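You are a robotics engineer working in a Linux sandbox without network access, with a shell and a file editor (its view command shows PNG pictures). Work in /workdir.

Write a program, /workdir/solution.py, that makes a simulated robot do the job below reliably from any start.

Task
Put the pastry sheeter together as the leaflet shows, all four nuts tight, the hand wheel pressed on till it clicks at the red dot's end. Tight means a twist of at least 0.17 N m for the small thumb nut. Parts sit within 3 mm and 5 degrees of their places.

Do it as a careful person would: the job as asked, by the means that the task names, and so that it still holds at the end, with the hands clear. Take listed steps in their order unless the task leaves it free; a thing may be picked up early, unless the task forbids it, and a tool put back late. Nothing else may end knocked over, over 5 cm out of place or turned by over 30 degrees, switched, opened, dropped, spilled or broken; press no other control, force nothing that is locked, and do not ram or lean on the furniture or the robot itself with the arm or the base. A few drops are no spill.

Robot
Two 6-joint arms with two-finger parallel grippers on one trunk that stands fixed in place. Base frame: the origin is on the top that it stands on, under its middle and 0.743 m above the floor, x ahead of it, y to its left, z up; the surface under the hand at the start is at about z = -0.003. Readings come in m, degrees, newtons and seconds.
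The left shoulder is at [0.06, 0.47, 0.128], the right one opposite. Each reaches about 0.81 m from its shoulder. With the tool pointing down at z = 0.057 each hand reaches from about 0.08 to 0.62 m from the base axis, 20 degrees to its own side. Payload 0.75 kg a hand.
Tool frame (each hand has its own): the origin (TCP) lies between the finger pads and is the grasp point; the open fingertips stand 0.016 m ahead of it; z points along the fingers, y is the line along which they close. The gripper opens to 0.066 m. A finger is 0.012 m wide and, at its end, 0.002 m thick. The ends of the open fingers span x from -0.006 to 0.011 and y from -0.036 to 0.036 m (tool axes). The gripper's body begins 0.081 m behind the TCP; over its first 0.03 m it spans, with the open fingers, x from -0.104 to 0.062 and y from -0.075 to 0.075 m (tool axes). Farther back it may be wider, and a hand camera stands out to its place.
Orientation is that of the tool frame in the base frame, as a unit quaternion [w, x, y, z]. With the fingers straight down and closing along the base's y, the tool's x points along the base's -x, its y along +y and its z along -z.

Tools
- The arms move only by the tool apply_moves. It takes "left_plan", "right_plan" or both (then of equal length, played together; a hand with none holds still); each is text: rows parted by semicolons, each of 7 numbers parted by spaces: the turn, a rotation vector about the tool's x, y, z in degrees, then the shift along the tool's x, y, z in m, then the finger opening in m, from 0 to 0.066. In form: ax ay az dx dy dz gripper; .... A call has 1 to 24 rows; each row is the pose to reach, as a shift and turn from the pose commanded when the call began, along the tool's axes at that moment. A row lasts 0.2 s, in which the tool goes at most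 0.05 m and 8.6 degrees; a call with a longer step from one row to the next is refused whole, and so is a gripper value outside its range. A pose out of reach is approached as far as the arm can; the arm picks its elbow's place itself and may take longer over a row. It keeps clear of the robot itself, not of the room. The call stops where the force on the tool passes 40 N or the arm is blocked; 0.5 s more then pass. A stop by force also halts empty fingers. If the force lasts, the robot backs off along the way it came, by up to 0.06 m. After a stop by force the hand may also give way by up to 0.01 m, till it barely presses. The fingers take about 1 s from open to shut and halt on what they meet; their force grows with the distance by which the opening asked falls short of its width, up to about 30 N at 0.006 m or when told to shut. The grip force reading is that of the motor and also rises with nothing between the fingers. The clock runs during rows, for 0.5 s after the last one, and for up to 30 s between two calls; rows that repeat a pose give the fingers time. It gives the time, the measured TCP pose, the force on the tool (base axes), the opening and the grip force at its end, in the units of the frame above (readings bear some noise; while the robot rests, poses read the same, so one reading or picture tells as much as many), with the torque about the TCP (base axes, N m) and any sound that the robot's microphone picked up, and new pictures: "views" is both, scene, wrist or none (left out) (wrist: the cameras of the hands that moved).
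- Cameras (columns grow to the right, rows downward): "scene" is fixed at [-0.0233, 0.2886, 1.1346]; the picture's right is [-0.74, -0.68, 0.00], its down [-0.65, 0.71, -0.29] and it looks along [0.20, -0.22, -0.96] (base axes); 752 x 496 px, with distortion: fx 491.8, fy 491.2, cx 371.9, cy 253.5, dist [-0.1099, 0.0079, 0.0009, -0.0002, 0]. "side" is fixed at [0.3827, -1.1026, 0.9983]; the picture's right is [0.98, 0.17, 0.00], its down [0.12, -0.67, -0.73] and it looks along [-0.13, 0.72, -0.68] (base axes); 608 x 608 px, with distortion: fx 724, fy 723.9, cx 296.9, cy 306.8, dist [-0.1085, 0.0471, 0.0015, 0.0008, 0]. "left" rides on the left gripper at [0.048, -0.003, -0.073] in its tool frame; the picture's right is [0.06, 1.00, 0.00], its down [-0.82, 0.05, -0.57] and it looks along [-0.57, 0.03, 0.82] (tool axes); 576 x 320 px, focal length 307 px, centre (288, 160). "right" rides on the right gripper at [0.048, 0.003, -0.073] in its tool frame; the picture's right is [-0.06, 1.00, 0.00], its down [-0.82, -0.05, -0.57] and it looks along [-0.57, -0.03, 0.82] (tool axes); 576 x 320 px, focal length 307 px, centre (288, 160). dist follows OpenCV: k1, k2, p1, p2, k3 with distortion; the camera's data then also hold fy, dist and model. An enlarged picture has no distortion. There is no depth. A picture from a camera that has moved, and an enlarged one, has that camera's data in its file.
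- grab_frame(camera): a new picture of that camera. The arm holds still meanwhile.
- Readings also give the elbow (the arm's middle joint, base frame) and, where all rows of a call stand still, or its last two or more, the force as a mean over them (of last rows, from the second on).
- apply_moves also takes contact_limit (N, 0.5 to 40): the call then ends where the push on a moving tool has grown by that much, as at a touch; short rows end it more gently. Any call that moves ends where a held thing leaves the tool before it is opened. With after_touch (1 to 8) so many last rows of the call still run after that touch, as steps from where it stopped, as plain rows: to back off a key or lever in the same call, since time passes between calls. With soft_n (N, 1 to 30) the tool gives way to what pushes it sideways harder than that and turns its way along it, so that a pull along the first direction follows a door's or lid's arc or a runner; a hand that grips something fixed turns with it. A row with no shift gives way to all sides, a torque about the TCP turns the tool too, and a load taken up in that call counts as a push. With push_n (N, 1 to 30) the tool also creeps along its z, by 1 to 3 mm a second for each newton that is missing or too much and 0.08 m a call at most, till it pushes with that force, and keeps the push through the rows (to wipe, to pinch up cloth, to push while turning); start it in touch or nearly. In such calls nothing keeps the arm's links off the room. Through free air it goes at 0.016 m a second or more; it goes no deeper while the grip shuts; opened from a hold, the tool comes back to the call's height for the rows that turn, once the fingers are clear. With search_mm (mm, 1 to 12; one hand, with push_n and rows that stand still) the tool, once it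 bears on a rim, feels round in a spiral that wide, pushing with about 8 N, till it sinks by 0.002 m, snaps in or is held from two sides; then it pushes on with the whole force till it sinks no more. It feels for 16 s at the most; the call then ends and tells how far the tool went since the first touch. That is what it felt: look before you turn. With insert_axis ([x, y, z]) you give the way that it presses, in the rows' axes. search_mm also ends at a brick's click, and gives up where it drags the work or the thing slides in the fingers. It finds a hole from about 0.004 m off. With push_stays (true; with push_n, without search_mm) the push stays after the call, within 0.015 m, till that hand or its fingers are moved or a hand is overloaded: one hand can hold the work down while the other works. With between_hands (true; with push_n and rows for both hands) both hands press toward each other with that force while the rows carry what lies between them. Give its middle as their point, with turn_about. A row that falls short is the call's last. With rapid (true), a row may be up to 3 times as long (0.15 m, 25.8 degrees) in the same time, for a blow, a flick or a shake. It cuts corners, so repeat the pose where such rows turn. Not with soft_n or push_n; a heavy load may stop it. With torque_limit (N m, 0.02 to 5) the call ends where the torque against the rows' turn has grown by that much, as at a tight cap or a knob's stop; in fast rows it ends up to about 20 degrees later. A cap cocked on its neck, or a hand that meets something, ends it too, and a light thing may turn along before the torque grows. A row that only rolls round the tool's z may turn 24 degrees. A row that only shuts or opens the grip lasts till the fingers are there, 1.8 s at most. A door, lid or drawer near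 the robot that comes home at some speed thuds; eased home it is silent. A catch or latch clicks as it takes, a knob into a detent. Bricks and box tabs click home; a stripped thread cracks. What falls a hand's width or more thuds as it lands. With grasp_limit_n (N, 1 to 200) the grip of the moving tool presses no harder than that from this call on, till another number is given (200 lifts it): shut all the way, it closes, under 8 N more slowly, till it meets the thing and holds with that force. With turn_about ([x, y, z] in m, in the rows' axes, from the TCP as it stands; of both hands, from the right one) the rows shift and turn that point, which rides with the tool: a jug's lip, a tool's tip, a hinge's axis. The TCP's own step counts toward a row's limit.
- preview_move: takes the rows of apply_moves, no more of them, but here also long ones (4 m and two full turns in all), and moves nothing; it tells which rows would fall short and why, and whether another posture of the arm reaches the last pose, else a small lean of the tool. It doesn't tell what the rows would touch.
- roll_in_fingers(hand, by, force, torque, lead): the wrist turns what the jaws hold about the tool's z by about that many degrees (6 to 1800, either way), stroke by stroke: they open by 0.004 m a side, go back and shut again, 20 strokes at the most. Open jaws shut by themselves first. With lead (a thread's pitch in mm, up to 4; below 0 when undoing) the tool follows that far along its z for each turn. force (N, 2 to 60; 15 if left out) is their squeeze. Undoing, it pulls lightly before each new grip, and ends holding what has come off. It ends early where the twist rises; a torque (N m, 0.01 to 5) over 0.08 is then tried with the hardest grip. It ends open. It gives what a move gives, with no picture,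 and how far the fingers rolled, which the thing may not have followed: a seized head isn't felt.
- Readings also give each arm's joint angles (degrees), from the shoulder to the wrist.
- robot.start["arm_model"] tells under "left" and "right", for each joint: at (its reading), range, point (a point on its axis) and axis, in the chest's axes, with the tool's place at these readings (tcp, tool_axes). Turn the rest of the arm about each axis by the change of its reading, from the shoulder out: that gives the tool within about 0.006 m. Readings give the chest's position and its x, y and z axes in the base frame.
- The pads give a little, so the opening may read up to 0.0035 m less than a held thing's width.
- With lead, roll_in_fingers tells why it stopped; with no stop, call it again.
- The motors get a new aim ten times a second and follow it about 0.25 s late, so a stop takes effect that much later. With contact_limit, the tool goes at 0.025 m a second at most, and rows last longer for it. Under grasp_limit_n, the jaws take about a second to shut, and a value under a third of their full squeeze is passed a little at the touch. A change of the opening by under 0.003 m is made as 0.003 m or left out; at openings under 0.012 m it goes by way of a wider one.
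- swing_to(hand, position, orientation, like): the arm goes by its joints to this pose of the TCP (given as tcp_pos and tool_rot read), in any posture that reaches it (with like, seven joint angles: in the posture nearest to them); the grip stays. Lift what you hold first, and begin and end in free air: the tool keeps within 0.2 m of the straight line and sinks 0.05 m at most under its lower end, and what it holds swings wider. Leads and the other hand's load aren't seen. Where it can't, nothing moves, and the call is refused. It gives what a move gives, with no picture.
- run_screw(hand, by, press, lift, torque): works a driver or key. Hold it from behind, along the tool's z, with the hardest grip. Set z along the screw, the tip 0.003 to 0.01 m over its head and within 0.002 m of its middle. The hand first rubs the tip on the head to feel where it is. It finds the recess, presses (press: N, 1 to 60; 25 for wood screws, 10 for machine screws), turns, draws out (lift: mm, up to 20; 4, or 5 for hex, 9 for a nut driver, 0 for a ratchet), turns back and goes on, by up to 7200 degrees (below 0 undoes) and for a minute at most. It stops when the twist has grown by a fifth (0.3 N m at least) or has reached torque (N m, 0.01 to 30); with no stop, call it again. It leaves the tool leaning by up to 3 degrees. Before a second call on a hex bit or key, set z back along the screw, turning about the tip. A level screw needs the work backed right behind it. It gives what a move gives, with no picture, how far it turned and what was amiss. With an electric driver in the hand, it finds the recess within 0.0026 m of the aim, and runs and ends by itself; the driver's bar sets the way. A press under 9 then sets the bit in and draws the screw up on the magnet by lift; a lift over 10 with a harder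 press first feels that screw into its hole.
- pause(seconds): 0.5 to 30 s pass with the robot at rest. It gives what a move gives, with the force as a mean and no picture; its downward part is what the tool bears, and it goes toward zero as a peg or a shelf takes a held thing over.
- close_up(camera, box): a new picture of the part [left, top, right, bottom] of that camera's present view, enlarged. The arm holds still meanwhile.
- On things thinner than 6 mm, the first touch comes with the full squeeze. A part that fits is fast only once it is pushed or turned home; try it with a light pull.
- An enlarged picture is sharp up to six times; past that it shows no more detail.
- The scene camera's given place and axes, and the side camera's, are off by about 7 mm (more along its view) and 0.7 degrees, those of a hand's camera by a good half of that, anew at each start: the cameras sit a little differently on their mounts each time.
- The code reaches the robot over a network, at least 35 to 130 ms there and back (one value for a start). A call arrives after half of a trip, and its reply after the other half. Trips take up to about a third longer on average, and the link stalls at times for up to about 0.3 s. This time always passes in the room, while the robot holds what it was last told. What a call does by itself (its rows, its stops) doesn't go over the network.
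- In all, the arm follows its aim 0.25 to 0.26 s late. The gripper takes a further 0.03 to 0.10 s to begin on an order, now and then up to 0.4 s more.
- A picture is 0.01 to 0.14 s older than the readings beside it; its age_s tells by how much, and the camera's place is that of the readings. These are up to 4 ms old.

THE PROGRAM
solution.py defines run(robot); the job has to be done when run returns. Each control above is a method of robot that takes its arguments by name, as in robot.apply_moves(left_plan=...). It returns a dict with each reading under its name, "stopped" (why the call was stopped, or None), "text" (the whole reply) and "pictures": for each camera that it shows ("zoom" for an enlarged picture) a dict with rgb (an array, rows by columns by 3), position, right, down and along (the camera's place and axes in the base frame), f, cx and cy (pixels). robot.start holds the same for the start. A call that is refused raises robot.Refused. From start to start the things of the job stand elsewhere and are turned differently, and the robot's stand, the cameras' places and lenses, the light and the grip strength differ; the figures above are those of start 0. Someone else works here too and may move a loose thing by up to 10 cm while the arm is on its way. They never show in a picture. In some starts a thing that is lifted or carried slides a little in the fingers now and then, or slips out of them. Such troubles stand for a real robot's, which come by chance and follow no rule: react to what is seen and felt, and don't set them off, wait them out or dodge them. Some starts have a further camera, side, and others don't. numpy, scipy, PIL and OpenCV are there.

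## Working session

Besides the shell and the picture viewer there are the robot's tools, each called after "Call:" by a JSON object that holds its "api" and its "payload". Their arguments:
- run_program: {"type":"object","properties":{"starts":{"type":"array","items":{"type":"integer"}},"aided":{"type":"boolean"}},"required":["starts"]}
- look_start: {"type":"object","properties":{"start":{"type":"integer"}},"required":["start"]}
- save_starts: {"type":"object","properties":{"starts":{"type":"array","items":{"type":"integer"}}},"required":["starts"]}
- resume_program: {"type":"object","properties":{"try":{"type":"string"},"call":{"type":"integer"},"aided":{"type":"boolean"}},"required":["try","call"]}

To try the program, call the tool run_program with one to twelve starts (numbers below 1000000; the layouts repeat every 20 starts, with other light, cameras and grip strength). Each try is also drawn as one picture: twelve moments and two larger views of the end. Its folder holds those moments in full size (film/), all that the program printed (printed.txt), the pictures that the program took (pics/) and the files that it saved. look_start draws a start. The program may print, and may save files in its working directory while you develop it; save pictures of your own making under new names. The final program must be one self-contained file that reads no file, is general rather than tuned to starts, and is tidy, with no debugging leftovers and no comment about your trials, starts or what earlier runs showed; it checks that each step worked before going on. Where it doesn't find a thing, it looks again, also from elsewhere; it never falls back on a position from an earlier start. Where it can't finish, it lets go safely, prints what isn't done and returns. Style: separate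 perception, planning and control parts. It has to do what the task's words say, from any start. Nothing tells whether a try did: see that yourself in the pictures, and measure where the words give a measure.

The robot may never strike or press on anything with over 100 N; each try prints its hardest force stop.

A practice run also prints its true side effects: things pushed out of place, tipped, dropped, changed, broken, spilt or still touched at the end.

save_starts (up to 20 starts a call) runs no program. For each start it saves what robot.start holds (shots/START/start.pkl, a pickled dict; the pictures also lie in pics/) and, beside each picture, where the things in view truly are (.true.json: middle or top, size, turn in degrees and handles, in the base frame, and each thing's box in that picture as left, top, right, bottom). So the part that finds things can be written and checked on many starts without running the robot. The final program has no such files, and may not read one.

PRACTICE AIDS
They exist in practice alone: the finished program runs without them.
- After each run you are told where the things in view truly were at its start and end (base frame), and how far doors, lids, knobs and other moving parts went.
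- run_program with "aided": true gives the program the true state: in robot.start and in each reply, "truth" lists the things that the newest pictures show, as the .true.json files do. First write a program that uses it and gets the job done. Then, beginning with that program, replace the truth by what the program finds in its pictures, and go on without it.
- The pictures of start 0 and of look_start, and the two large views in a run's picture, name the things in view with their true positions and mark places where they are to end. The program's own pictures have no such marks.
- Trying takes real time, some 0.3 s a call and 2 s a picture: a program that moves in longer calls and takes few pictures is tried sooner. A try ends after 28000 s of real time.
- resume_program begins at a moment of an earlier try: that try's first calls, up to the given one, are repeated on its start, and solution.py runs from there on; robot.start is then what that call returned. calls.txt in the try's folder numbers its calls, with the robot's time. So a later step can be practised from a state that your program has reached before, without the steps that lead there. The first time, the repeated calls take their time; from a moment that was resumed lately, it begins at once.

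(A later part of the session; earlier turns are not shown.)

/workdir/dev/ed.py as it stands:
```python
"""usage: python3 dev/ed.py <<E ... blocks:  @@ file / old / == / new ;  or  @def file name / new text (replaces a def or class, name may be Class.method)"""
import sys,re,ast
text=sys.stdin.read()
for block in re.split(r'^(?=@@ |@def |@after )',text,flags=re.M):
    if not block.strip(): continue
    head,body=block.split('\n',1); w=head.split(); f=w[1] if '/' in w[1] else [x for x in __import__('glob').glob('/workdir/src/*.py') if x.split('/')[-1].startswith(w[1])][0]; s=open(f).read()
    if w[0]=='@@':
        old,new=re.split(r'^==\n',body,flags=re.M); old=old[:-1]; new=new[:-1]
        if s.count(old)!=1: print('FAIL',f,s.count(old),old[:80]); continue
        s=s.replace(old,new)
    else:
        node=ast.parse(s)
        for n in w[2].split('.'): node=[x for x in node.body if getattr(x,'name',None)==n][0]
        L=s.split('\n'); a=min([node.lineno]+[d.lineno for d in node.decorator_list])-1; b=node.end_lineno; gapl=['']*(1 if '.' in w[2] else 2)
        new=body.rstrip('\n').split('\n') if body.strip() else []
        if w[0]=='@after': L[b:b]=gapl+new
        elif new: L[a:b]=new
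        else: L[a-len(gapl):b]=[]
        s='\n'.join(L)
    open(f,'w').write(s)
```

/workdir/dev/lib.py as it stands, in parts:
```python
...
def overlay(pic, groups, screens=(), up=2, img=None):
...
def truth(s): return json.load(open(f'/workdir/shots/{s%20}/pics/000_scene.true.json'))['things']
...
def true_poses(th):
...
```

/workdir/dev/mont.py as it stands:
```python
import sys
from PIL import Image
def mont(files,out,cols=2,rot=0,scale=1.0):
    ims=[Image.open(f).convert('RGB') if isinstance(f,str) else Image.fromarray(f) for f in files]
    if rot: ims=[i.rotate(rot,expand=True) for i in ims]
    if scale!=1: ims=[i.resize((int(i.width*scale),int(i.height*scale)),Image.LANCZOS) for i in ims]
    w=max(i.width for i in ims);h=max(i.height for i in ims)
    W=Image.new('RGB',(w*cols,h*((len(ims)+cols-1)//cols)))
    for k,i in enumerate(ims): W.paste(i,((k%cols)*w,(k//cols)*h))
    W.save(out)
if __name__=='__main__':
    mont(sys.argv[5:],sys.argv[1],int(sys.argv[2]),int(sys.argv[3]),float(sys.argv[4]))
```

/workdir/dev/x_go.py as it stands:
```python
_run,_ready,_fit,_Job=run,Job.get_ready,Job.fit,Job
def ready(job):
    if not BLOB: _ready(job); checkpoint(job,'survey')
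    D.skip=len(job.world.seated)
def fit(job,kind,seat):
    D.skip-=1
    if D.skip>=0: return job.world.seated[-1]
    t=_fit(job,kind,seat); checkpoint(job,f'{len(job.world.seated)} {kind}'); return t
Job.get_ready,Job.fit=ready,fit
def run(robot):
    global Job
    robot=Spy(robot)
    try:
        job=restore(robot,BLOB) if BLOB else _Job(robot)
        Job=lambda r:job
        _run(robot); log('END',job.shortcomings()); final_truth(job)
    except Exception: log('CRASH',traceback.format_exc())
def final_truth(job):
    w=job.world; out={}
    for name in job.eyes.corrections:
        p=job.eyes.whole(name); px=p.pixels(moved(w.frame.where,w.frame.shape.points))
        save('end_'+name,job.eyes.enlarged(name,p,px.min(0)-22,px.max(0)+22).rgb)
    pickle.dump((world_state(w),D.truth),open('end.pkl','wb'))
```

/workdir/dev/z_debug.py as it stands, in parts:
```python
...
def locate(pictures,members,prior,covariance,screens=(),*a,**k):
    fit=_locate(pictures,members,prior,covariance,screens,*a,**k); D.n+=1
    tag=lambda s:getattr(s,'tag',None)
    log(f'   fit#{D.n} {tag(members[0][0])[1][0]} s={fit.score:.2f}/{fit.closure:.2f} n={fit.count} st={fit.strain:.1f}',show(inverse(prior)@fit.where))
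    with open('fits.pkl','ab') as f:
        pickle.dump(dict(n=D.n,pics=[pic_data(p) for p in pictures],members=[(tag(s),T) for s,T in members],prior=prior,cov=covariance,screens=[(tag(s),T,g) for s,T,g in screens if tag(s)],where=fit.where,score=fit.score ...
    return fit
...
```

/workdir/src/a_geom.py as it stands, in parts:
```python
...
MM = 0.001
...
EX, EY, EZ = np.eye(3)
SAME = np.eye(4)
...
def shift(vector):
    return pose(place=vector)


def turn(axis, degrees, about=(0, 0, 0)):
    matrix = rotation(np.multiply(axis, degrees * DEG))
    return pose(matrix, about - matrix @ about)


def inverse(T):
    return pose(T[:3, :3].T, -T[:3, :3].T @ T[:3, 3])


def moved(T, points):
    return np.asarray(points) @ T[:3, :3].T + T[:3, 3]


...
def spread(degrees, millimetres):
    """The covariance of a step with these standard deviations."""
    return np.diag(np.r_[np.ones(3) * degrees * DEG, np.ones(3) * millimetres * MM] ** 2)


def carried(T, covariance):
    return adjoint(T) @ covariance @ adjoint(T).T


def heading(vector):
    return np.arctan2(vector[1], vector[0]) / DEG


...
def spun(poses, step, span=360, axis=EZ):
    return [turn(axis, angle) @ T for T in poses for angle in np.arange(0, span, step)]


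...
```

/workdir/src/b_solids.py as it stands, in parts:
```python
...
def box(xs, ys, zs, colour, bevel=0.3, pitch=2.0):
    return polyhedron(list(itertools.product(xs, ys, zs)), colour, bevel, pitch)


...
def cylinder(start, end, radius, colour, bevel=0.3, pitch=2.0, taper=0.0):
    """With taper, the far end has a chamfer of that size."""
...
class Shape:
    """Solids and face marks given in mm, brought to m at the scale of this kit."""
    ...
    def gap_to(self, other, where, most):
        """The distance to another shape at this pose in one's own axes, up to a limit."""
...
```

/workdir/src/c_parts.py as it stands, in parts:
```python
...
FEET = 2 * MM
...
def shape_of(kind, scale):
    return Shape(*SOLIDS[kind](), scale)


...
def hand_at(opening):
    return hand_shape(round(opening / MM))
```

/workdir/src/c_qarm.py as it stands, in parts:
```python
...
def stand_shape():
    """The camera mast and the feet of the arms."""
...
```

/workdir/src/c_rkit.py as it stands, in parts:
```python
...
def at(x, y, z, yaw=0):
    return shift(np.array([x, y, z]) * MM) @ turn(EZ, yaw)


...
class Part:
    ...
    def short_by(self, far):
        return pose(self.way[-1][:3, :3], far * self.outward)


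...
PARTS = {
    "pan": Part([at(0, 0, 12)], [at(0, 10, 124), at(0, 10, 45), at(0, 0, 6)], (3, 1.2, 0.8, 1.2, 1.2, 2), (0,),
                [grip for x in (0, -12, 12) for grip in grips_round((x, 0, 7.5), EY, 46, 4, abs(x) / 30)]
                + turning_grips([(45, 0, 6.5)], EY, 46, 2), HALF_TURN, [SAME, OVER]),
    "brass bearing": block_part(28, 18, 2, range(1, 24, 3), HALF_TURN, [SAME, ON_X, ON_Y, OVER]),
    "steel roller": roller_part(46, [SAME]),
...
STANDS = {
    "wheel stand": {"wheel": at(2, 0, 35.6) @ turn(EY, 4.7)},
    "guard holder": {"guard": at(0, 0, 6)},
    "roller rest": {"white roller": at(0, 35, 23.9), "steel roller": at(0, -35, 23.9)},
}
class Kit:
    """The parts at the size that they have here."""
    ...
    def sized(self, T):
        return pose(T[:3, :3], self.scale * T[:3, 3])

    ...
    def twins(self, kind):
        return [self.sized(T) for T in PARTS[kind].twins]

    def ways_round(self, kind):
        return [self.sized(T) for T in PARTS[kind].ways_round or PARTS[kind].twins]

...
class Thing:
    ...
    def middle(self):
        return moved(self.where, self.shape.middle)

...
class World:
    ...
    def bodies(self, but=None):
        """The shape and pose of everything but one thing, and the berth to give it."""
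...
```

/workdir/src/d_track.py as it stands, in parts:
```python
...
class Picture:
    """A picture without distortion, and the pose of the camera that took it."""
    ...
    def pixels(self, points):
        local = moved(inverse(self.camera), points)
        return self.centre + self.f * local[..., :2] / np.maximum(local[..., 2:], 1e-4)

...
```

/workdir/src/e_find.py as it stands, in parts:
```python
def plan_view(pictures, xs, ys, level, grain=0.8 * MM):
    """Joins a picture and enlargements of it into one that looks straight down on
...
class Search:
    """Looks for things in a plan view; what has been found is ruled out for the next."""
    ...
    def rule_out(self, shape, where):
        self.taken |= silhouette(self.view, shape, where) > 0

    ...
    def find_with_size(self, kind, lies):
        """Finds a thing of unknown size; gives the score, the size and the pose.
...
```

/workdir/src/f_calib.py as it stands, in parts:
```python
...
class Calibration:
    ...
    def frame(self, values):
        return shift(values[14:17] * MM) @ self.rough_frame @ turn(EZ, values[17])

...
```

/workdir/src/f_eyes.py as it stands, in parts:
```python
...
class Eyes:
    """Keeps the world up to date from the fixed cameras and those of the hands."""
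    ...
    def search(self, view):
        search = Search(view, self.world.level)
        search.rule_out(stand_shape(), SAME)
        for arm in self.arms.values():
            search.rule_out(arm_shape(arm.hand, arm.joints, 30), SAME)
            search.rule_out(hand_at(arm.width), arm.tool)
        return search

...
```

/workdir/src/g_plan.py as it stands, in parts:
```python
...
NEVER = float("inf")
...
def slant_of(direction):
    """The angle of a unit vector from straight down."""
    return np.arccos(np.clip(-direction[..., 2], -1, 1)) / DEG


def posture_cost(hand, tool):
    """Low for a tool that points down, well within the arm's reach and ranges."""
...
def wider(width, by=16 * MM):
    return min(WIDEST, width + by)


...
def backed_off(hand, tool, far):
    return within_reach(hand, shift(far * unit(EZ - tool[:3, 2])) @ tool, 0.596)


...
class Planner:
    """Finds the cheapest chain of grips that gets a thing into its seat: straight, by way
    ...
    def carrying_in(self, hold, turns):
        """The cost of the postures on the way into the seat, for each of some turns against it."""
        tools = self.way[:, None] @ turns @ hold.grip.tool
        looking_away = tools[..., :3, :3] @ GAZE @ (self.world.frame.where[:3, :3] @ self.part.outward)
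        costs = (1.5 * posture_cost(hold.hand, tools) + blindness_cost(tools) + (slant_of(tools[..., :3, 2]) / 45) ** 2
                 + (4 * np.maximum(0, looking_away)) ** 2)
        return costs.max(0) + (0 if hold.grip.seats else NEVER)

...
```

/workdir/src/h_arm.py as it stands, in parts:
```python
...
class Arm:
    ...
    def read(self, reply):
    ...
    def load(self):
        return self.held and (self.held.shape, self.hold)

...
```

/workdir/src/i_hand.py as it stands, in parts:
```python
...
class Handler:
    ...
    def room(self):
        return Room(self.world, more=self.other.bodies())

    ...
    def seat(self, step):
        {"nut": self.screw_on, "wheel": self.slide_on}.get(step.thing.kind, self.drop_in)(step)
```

```bash
cd /workdir && python3 dev/ed.py <<'E'
@def c_qarm stand_shape
@functools.lru_cache(maxsize=None)
def fixtures():
    """The camera mast, the feet of the arms and their plates, each with its pose and the berth to give it."""
    uprights = [cylinder((0, 0, 0), (0, 0, 30), 56, "black", pitch=8),
                box((-32, 32), (-30, 30), (0, 65), "black", pitch=8),
                cylinder((0, 0, 20), (-190, 0, 700), 22, "black", pitch=8),
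                cylinder((-190, -45, 700), (-190, 45, 700), 45, "black", pitch=20)]
    uprights += [cylinder((60, s * 470, 0), (60, s * 470, height), radius, "black", pitch=15)
                 for s in SIDES for height, radius in ((30, 105), (165, 74))]
    plates = [box((-160, 168), (s * 358, s * 582), (-15, 8), "black", pitch=20) for s in SIDES]
    return (Shape(uprights), SAME, 9 * MM), (Shape(plates), SAME, 0.0)
@@ c_rkit
                   for shape, where, _ in self.bodies() + [(stand_shape(), shift(-6 * MM * EZ), 0)])
==
                   for shape, where, _ in [*self.bodies(), fixtures()[0]])
@@ c_rkit
    def forget(self, thing):
==
    def add(self, thing):
        (self.stands if thing.kind in STANDS else self.loose).append(thing)
        self.back = max(self.back, moved(thing.where, thing.shape.points)[:, 0].max() + 0.015)

    def forget(self, thing):
@@ c_rkit
        self.level = -0.005
==
        self.level, self.back = -0.005, 0.6     # the table's top, and how far ahead it is known to be free
@@ g_plan
        self.level, self.bodies = world.level, []
        self.back = (world.leaflet.where[0, 3] if world.leaflet else 0.45) + 0.19
        self.add([(shape, where, berth + margin) for shape, where, berth
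                  in [*world.bodies(but), (stand_shape(), SAME, 15 * MM), *more]])
==
        self.level, self.back, self.bodies = world.level, world.back, []
        self.add([(shape, where, berth + margin) for shape, where, berth in [*world.bodies(but), *fixtures(), *more]])
@@ f_eyes
        search.rule_out(stand_shape(), SAME)
==
        for shape, where, _ in fixtures():
            search.rule_out(shape, where)
@@ k_job
                (world.stands if thing.kind in STANDS else world.loose).append(thing)
==
                world.add(thing)
@@ k_job
@ leaflet.where, SAME), 6.0
==
@ leaflet.where, SAME), 6.0
            self.world.back = leaflet.where[0, 3] + 0.19
@@ dev/t14.py
        else: w.loose.append(t)
==
        else: w.add(t)
    size,T=pickle.load(open('/workdir/dev/leaflets.pkl','rb'))[s]; w.leaflet=Thing('leaflet',shape_of('leaflet',size),T,6.); w.back=max(w.back,T[0,3]+.19)
    for t in list(w.loose):
        if t.kind=='guard': w.add(Thing('guard holder',w.kit.shape('guard holder'),t.where@inverse(w.kit.sized(STANDS['guard holder']['guard'])),2.))
E
grep -n -B2 "^def fixtures" src/c_qarm.py; (python3 dev/t14.py 4 8 10 12 13 > /tmp/a.txt 2>&1 &  python3 dev/t14.py 14 15 16 17 19 > /tmp/b.txt 2>&1; wait); cat /tmp/a.txt /tmp/b.txt | sed 's/nut://g'; cat dev/layouts.txt | cut -c1-60 | sed -n '5p;15p'
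```

```text
68-
69-@functools.lru_cache(maxsize=None)
70:def fixtures():
4 boa:NONE[([354.0, 282.0], -90), ([527.0, 483.0], -31)] whe:R30H59>15(5s)
8 bra:R45_45L38>52(7s) blu:R0_0L45>45(11s) R30>30/85 R15>15/105 R15>15/135
10 boa:NONE[([641.0, 327.0], 79)] NONE[([171.0, -350.0], 163)] NONE[([171.0, -350.0], 163)] NONE[([171.0, -350.0], 163)] NONE[([171.0, -350.0], 163)]
12 boa:NONE[([568.0, 150.0], 60)] R15>15/135 whe:R63>15
13 gua:L45H34>23 R23_23L22>22/75(7s) R23_23R22>22/95(5s) R23>23/85 whe:R10H45>45
124 MB
14 boa:NONE[([649.0, 183.0], -99)] R30>30/95 R0_0L22>23/95(6s) R22>22/95 whe:NONE[([204.0, -338.0], -62)]
15 bar:NONE[([81.0, -341.0], -67)] R22>22/105 whe:R30H59>15(5s)
16 
17 bra:NONE[([474.0, -163.0], 149), ([575.0, -375.0], -110)] boa:NONE[([641.0, 191.0], -149)] R23>23/95 R15>15/135
19 bra:R0_0L38>38(4s) R22>22/85 R15>15/115 whe:R30H45>60
124 MB
    blue gap block [0.263, -0.53, 0.015] [0.018, 0.032, 0.03
    small thumb nut [0.335, -0.232, 0.004] [0.022, 0.022, 0.
```

```bash
cd /workdir && python3 dev/ed.py <<'E'
@@ dev/t14.py
def chain(w,th,seat):
==
def culprit(w,room,T,op):
    h=hand_at(op); P=moved(T,h.points); names={id(t.shape):t.kind for t in w.loose+w.stands+w.seated+[w.leaflet,w.frame]}
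    return min([(room.back-P[:,0].max(),'back'),(.6-np.abs(P[:,1]).max(),'side'),(P[:,2].min()-room.level,'table')]+[(h.gap_to(s,inverse(T)@W,.03)-b,names.get(id(s),'fixture')) for s,W,b in room.bodies])
def why(w,t,seat):
    p=Planner(w,t,seat,t.where); pk=[];st=[]
    for h in p.holds:
        for T in t.where@p.twins@h.grip.tool:
            if posture_cost(h.hand,T)<NEVER: pk.append((*min(culprit(w,p.room,X,wider(h.grip.width,.007)) for X in (T,backed_off(h.hand,T,.03))),h.hand[0],round(slant_of(T[:3,2]))))
        for tw in p.ways_round[p.carrying_in(h,p.ways_round)<NEVER][:3]:
            X=[*(p.way@tw@h.grip.tool),w.frame.where@seat@p.part.short_by(p.part.drops[-1]*MM)@tw@h.grip.tool]
            st.append((*min(culprit(w,p.room,T,wider(h.grip.width,.006)) for T in X),h.hand[0],round(slant_of(X[0][:3,2]))))
    f=lambda L:' '.join(f'{a*1e3:.0f}{b[:5]}-{c}{d}' for a,b,c,d in sorted(L)[::-1][:4])
    print('   ',t.kind,(t.middle[:2]*1e3).round(),'PICK',len(pk),f(pk),'| SEAT',((w.frame.where@seat)[:2,3]*1e3).round(),round(heading(w.frame.where[:3,0])),len(st),f(st))
def chain(w,th,seat):
@@ dev/t14.py
        if c is None: out+='NONE'+str([((t.middle[:2]*1e3).round().tolist(),round(heading(t.where[:3,0]))) for t in th]); break
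==
        if c is None: out+='NONE'; why(w,th[0],seat); break
@@ dev/t14.py
            if kind=='nut' and i<3:
==
            if kind=='nut' and i<3 and 'NONE' not in out[-1]:
E
(python3 dev/t14.py 4 10 12 > /tmp/a.txt 2>&1 &  python3 dev/t14.py 14 15 17 > /tmp/b.txt 2>&1; wait); cat /tmp/a.txt /tmp/b.txt | grep PICK
```

```text
    board [354. 282.] PICK 76 21fixtu-l67 21fixtu-l60 21fixtu-l60 21fixtu-l52 | SEAT [406.  17.] 84 28 0white-l25 0white-r25 -1white-r25 -1white-l25
    board [641. 327.] PICK 1 -37table-l60 | SEAT [278. -24.] -93 46 4white-r12 4white-l12 4white-r12 4white-l12
    nut [ 171. -350.] PICK 269 -5wheel-r0 -5wheel-r8 -7wheel-r0 -9wheel-r15 | SEAT [364.  63.] -93 99 5bar-l0 5bar-l0 5bar-l0 5bar-l8
    board [568. 150.] PICK 2 -12leafl-r60 -14leafl-r60 | SEAT [326.  32.] -90 48 2white-r12 2white-l12 2white-r12 2white-l12
    board [649. 183.] PICK 0  | SEAT [378.  70.] -7 30 3white-l12 3white-l12 2white-l14 2white-l14
    wheel [ 204. -338.] PICK 33 21fixtu-r69 21fixtu-r63 21fixtu-r63 21fixtu-r60 | SEAT [490.   9.] -7 490 -15leafl-r30 -15leafl-r30 -15leafl-r30 -15leafl-r30
    bar [  81. -341.] PICK 66 -1fixtu-r38 -1fixtu-r38 -2fixtu-r38 -2fixtu-r38 | SEAT [ 313. -123.] 87 136 9black-r0 9black-r0 9black-r0 9black-r0
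    brass bearing [ 474. -163.] PICK 55 6leafl-r30 6leafl-r30 6table-r38 6table-r38 | SEAT [409. -29.] -78 26 3frame-r8 3frame-r15 2frame-r8 2frame-r22
    board [641. 191.] PICK 20 -11leafl-l45 -17leafl-l30 -17leafl-l30 -19leafl-l45 | SEAT [343.  44.] -78 40 3white-r12 3white-r12 3white-l12 2white-r14
```

```bash
cd /workdir && cat > dev/t30.py <<'E'
exec(open('dev/lib.py').read())
out={}; ims=[]
for s in range(20):
    P=pickle.load(open(f'shots/{s}/start.pkl','rb'))['pictures']; p=Picture(P['scene'])
    tp,k=true_poses(truth(s)); kit=Kit(k); W=shift(FEET*EZ)@dict(tp)['frame']; lev=dict(tp)['frame'][2,3]
    mem=[(kit.shape(n),inverse(W)@T) for n,T in tp if n in('board','pan','guard','blue block','black bearing')]+[(kit.shape('frame'),SAME)]
    f=locate([p],mem,W,carried(inverse(W)@p.camera,spread(.6,6))); p.camera=W@inverse(f.where)@p.camera
    se=Search(plan_view([p],*Eyes.TABLE,lev),lev)
    sc,size,where=se.find_with_size("leaflet", spun([turn(EZ, -15)], 1.5, 30)); out[s]=(size,where)
    L=shape_of('leaflet',size); seat=W@kit.sized(PARTS['wheel'].seats[0]); G=dict(tp)['guard']@inverse(kit.sized(STANDS['guard holder']['guard']))
    g=lambda sh,T:[round(kit.shape('wheel').gap_to(sh,inverse(seat@at(x,0,0))@T,.06)*1e3) for x in (0,18,34)]
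    yaw=heading(W[:3,0])
    if abs(abs(yaw)-90)>45:
        print(s,(W[:2,3]*1e3).round(),round(yaw),'leaflet',(where[:2,3]*1e3).round(),size,g(L,where),'holder',g(kit.shape('guard holder'),G),'free behind',min(round((-moved(inverse(W)@T,kit.shape(n).points)[:,0][(np.abs(moved(inverse(W)@T,kit.shape(n).points)[:,1])<.085)&(moved(inverse(W)@T,kit.shape(n).points)[:,0]<0)].max(initial=-1)-.105*k)*1e3) for n,T in tp if n!='frame'))
        if abs(yaw)<45:
            im=overlay(p,[([(L,SAME)],where),([(kit.shape('wheel'),SAME)],seat)]); c=(p.pixels(seat[:3,3])*2).astype(int); ims.append(np.pad(im,((200,200),(200,200),(0,0)))[c[1]+50:c[1]+350,c[0]+50:c[0]+350])
pickle.dump(out,open('dev/leaflets.pkl','wb')); mont(ims,'dev/m.png',4,0,1)
E
python3 dev/t30.py
```

```text
3 [384.  44.] 167 leaflet [531. -73.] 0.938 [60, 60, 60] holder [35, 20, 13] free behind 887
6 [335.  66.] -13 leaflet [ 468. -206.] 0.939 [39, 26, 17] holder [60, 60, 60] free behind 50
8 [371. -29.] -13 leaflet [526. -42.] 0.99 [23, 13, 3] holder [60, 60, 60] free behind 64
9 [359. -10.] 7 leaflet [514. -77.] 0.943 [17, 7, -6] holder [60, 60, 60] free behind 34
11 [336. -28.] 171 leaflet [489. -56.] 0.998 [60, 60, 60] holder [29, 22, 19] free behind 900
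13 [338. -29.] 9 leaflet [ 497. -173.] 0.958 [28, 17, 9] holder [60, 60, 60] free behind 34
14 [372.  23.] -7 leaflet [ 512. -110.] 0.993 [26, 13, 3] holder [60, 60, 60] free behind 42
19 [355. -35.] -5 leaflet [ 527. -136.] 0.981 [52, 43, 28] holder [60, 60, 60] free behind 34
```

View /workdir/dev/m.png

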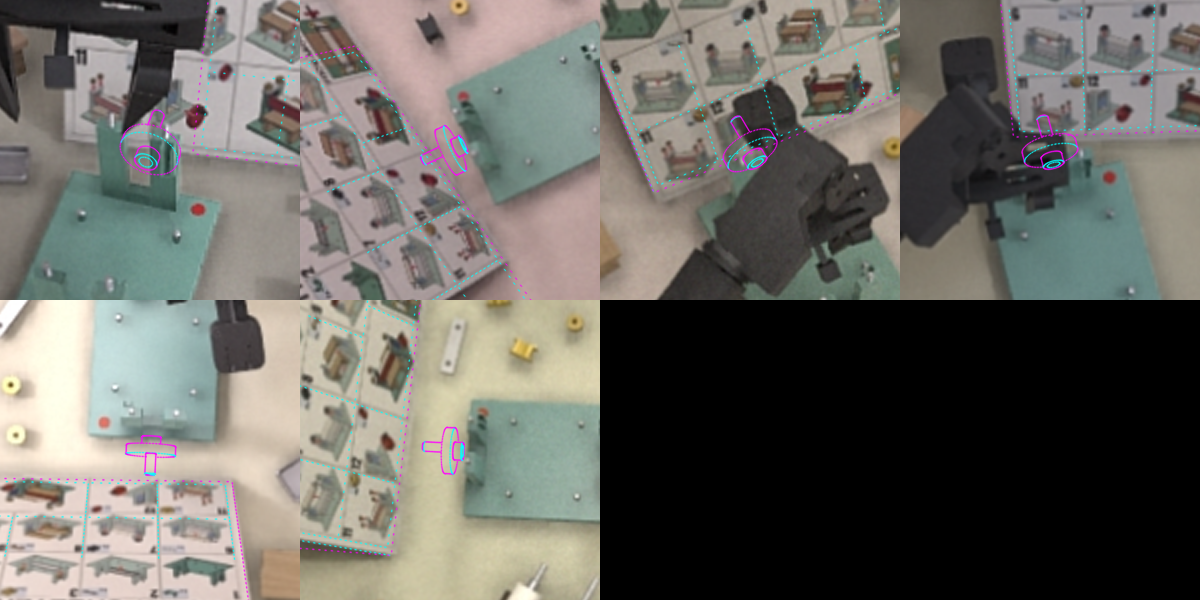

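```bash
cd /workdir; wc -l src/*.py dev/z_debug.py dev/x_go.py; cat dev/mk.sh; cat src/c_rkit.py
```

```text
   138 src/a_geom.py
   190 src/b_solids.py
   162 src/c_parts.py
    88 src/c_qarm.py
   223 src/c_rkit.py
   300 src/d_track.py
   180 src/e_find.py
   102 src/f_calib.py
   299 src/f_eyes.py
   447 src/g_plan.py
   189 src/h_arm.py
   344 src/i_hand.py
   271 src/k_job.py
   110 dev/z_debug.py
    23 dev/x_go.py
  3066 total
#!/bin/bash
# usage: mk.sh [tail [run.start checkpoint-prefix]]   builds solution.py
cd /workdir; if [ -z "$1" ]; then cat src/[a-y]_*.py > solution.py; else cat src/[a-y]_*.py dev/z_debug.py dev/x_$1.py > solution.py
python3 - "$2" "$3" <<'P' >> solution.py
import sys,pickle,glob,base64,zlib
if not sys.argv[1]: print('BLOB=None'); sys.exit()
a,_,b=sys.argv[1].partition('.'); d=sorted(glob.glob(f'runs/{int(a):03d}_start{b or "*"}'))[0]; f=open(d+'/states.pkl','rb')
while True:
    s=pickle.load(f)
    if s[1].split()[0]==sys.argv[2]: break
print('BLOB=',base64.b64encode(zlib.compress(pickle.dumps(s)))); print('resume',d,s[0],file=sys.stderr)
P
fi; python3 -m py_compile solution.py && wc -l solution.py
# =============================================================================
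# The kit: how each part is held, how it can lie and how it goes into its seat
# =============================================================================

@dataclass(eq=False)
class Grip:
    tool: np.ndarray    # the tool's pose in the part's axes
    width: float
    cost: float
    seats: bool = True  # whether the part can be seated in this grip

    def squared(self, hold):
        """A thing's pose in the tool once the shut fingers have centred it between them."""
        return from_step(to_step(hold @ self.tool) * (0, 1, 0, 1, 0, 1)) @ inverse(self.tool)


def grips_round(point, closing, width, depth, cost=0.0, step=7.5, seats=True):
    """Grips from all round a closing line, the fingertips this deep past a point (mm)."""
    point, closing = np.asarray(point, float), np.asarray(closing, float)
    first = -EZ if abs(closing[2]) < 0.01 else -EX
    grips = []
    for angle in np.arange(0, 360, step):
        along = rotation(closing * angle * DEG) @ first
        axes = np.column_stack([np.cross(closing, along), closing, along])
        grips.append(Grip(pose(axes, (point + depth * along) * MM), width * MM, cost, seats))
    return grips


def turning_grips(points, closing, width, depth):
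    """Grips that only serve to get a part off a wrong face, or into the other hand."""
    return [grip for point in points for s in SIDES
            for grip in grips_round(point, s * closing, width, depth, 0.7, 15, seats=False)]


def at(x, y, z, yaw=0):
    return shift(np.array([x, y, z]) * MM) @ turn(EZ, yaw)


@dataclass(eq=False)
class Part:
    """All lengths are for a kit of the nominal size."""
    seats: list         # poses in the frame, one for each such part
    way: list           # poses from the seat that lead to it; the last is just clear of it
    play: tuple         # the errors that the last may have: degrees about x, y, z, then mm
    drops: tuple        # how far short of its seat it may be let go, mm
    grips: list         # with the fingertips, not the tool's origin, at their place
    twins: list         # the turns that leave it looking the same
    faces: list         # the turns that lay it on each face, the usual one first
    steady: int = 1     # on so many of them it may be set down
    ways_round: list = None     # the turns that it may have in its seat, if not just its twins

    @property
    def outward(self):
        return unit(self.way[-1][:3, 3])

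    def short_by(self, far):
        return pose(self.way[-1][:3, :3], far * self.outward)


HALF_TURN = [SAME, turn(EZ, 180)]
OVER, ON_X, ON_Y = turn(EX, 180), turn(EY, 90), turn(EX, 90)
BOARD_LEAN = turn(EX, -12)


def also_upside_down(height):
    return spun([SAME, turn(EX, 180, (0, 0, height * MM / 2))], 180)


def block_part(seat, height, depth, drops, twins, faces):
    grips = grips_round((0, 0, height / 2), EX, 19, depth) + turning_grips([(8, 0, height / 2)], EY, 34.1, 5)
    return Part([at(end * 85, 0, seat) for end in SIDES], [at(0, 0, z - seat) for z in (134, 115, 109)],
                (2.5, 1.2, 1.0, 0.5, 0.8, 1.5), drops, grips, twins, faces, steady=3)


def roller_part(seat, twins):
    grips = [grip for s in SIDES for grip in grips_round((0, 0, 0), s * EY, 36.2, 8) if grip.tool[2, 2] < 0]
    return Part([at(0, 0, seat)], [at(0, 0, 136 - seat), at(0, 0, 9)], (30, 0.8, 0.9, 0.9, 1.8, 2.5), (0,),
                grips, spun(twins, 15, axis=EX), [SAME])


def wheel_part():
    rolls = spun([SAME], 30, axis=EX)
    grips = [grip for T in rolls for grip in grips_round((19, 0, 20.2), T[:3, 1], 12.1, 6, step=15)]
    grips += [replace(grip, tool=T @ grip.tool) for T in rolls for s in SIDES
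              for grip in grips_round((0, 0, 22), s * EX, 11.4, 6, step=15) if grip.tool[2, 2] < -0.8]
    faces = [turn(EY, -90), turn(EY, 60)] + [turn(EY, -60) @ T for T in rolls[::2]] + [OVER]
    return Part([at(122, 0, 46)], [at(34, 0, 0), at(18, 0, 0)], (30, 1.5, 1.5, 1.5, 0.7, 0.7), (3,),
                grips, [SAME], faces, ways_round=spun([SAME], 15, axis=EX))


# In the order of the leaflet.
PARTS = {
    "pan": Part([at(0, 0, 12)], [at(0, 10, 124), at(0, 10, 45), at(0, 0, 6)], (3, 1.2, 0.8, 1.2, 1.2, 2), (0,),
                [grip for x in (0, -12, 12) for grip in grips_round((x, 0, 7.5), EY, 46, 4, abs(x) / 30)]
                + turning_grips([(45, 0, 6.5)], EY, 46, 2), HALF_TURN, [SAME, OVER]),
    "brass bearing": block_part(28, 18, 2, range(1, 24, 3), HALF_TURN, [SAME, ON_X, ON_Y, OVER]),
    "steel roller": roller_part(46, [SAME]),
    "blue block": block_part(46, 39, -3, (1, 5, 9), also_upside_down(39), [SAME, ON_X, ON_Y]),
    "white roller": roller_part(85, HALF_TURN),
    "black bearing": block_part(85, 24.4, 2, (1, 4, 7), HALF_TURN, [SAME, ON_X, ON_Y, OVER]),
    "board": Part([at(0, 49, 12), at(0, -49, 12, 180)],
                  [at(0, 16, 42) @ BOARD_LEAN, at(0, 0, 17) @ BOARD_LEAN], (1.5, 1.2, 1, 1.1, 1.1, 1.3), (7,),
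                  grips_round((0, 0, 45.3), EY, 56, 3) + turning_grips([(45, 0, 45.3)], EY, 56, 3)
                  + turning_grips([(45, -10, 13), (45, 10, 13)], EX, 18, 5),
                  HALF_TURN, [SAME, turn(EX, 80.5), turn(EY, 81.6), OVER], steady=2),
    "guard": Part([at(0, -30.1, 74)], [at(0, 0, 58), at(0, 0, 39)], (2, 0.7, 0.7, 0.6, 1.2, 1.3), (1, 4),
                  grips_round((0, 0, 22), EY, 4, 4) + turning_grips([(40, 0, 22)], EY, 4, 4)
                  + turning_grips([(35, 0, 17.6)], EZ, 35.2, 1.7), also_upside_down(35.2), [ON_Y, SAME], steady=0),
    "bar": Part([at(end * 85, 0, 110.2) for end in SIDES], [at(0, 0, 36), at(0, 0, 20)],
                (2, 2.5, 1.2, 0.8, 0.8, 1.5), (1, 4),
                grips_round((0, 0, 5), EX, 18, 2) + grips_round((0, 0, 5), EX, 18, 0, 0.5)
                + turning_grips([(0, 26, 5)], EZ, 10, 4), also_upside_down(10), [SAME, ON_X, ON_Y]),
    "nut": Part([at(end * 85, s * 26, 120.2) for end in SIDES for s in SIDES], [at(0, 0, 27), at(0, 0, 12)],
                (2, 2, 30, 0.8, 0.8, 1.5), (0,), grips_round((0, 0, 10), EX, 22.6, 4.5),
                spun([SAME], 15), [SAME, ON_Y, OVER], steady=2),
    "wheel": wheel_part(),
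}

# The stands that some parts come in, and how they rest in them.
STANDS = {
    "wheel stand": {"wheel": at(2, 0, 35.6) @ turn(EY, 4.7)},
    "guard holder": {"guard": at(0, 0, 6)},
    "roller rest": {"white roller": at(0, 35, 23.9), "steel roller": at(0, -35, 23.9)},
}


class Kit:
    """The parts at the size that they have here."""

    def __init__(self, scale):
        self.scale = scale

    def shape(self, kind):
        return shape_of(kind, self.scale)

    def sized(self, T):
        return pose(T[:3, :3], self.scale * T[:3, 3])

    @functools.lru_cache(maxsize=None)
    def grips(self, kind):
        """The grips in which nothing but the pads touches the part."""
        grips = [replace(grip, tool=self.sized(grip.tool) @ shift(-FINGERTIP), width=grip.width * self.scale)
                 for grip in PARTS[kind].grips]
        return [grip for grip in grips
                if self.shape(kind).gap_to(hand_at(grip.width + 4 * MM), grip.tool, 2 * MM) > 1 * MM]

    def twins(self, kind):
        return [self.sized(T) for T in PARTS[kind].twins]

    def ways_round(self, kind):
        return [self.sized(T) for T in PARTS[kind].ways_round or PARTS[kind].twins]

    def misfit(self, thing, seat):
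        """How far a part's middle is from its place, and by how many degrees it is turned."""
        places = seat @ self.ways_round(thing.kind)
        steps = [to_step(inverse(T) @ thing.where)[:3] * np.less(PARTS[thing.kind].play[:3], 30) for T in places]
        axis = np.mean([moved(T, thing.shape.middle) for T in self.ways_round(thing.kind)], 0)
        return np.linalg.norm(moved(thing.where, axis) - moved(seat, axis)), np.linalg.norm(steps, axis=1).min() / DEG

    def lie(self, kind, face):
        """The pose in which a part lies with this turn on a level of zero."""
        return shift(-moved(face, self.shape(kind).points)[:, 2].min() * EZ) @ face


@dataclass(eq=False)
class Thing:
    kind: str
    shape: Shape
    where: np.ndarray   # in the room; in the frame once it is seated
    doubt: float = 6.0  # mm
    proof: float = 0.0  # how much speaks for its lying this way round
    fast: bool = False  # whether it has been screwed tight or has clicked home

    @property
    def middle(self):
        return moved(self.where, self.shape.middle)

    @property
    def top(self):
        return np.r_[self.middle[:2], moved(self.where, self.shape.points)[:, 2].max()]


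class World:
    """What is known of the table and the things on it."""

    def __init__(self):
        self.level, self.back = -0.005, 0.6     # the table's top, and how far ahead it is known to be free
        self.kit = self.frame = self.leaflet = None
        self.frame_is_sure = True
        self.loose, self.stands, self.seated = [], [], []
        self.last_seen = {}     # for each kind, where a hand last dealt with it
        self.mishaps = []       # tool poses at which a step has failed

    def assembly(self, but=None):
        return [(self.frame.shape, SAME)] + [(thing.shape, thing.where) for thing in self.seated if thing is not but]

    def add(self, thing):
        (self.stands if thing.kind in STANDS else self.loose).append(thing)
        self.back = max(self.back, moved(thing.where, thing.shape.points)[:, 0].max() + 0.015)

    def forget(self, thing):
        for things in (self.loose, self.stands, self.seated):
            if thing in things:
                things.remove(thing)

    def has_room_for(self, thing, error):
        """Whether a thing, seen with this error, can truly be there."""
        back = inverse(thing.where)
        return all(thing.shape.gap_to(shape, back @ where, 1 * MM) > -error
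                   for shape, where, _ in [*self.bodies(), fixtures()[0]])

    def missing(self, kind):
        return len(PARTS[kind].seats) - sum(thing.kind == kind for thing in self.loose + self.seated)

    def bodies(self, but=None):
        """The shape and pose of everything but one thing, and the berth to give it."""
        bodies = [(thing.shape, thing.where, thing.doubt * MM)
                  for thing in self.loose + self.stands + [self.leaflet] if thing not in (but, None)]
        if self.frame not in (but, None):
            bodies += [(shape, self.frame.where @ T, 0.5 * MM) for shape, T in self.assembly(but)]
        return bodies
```

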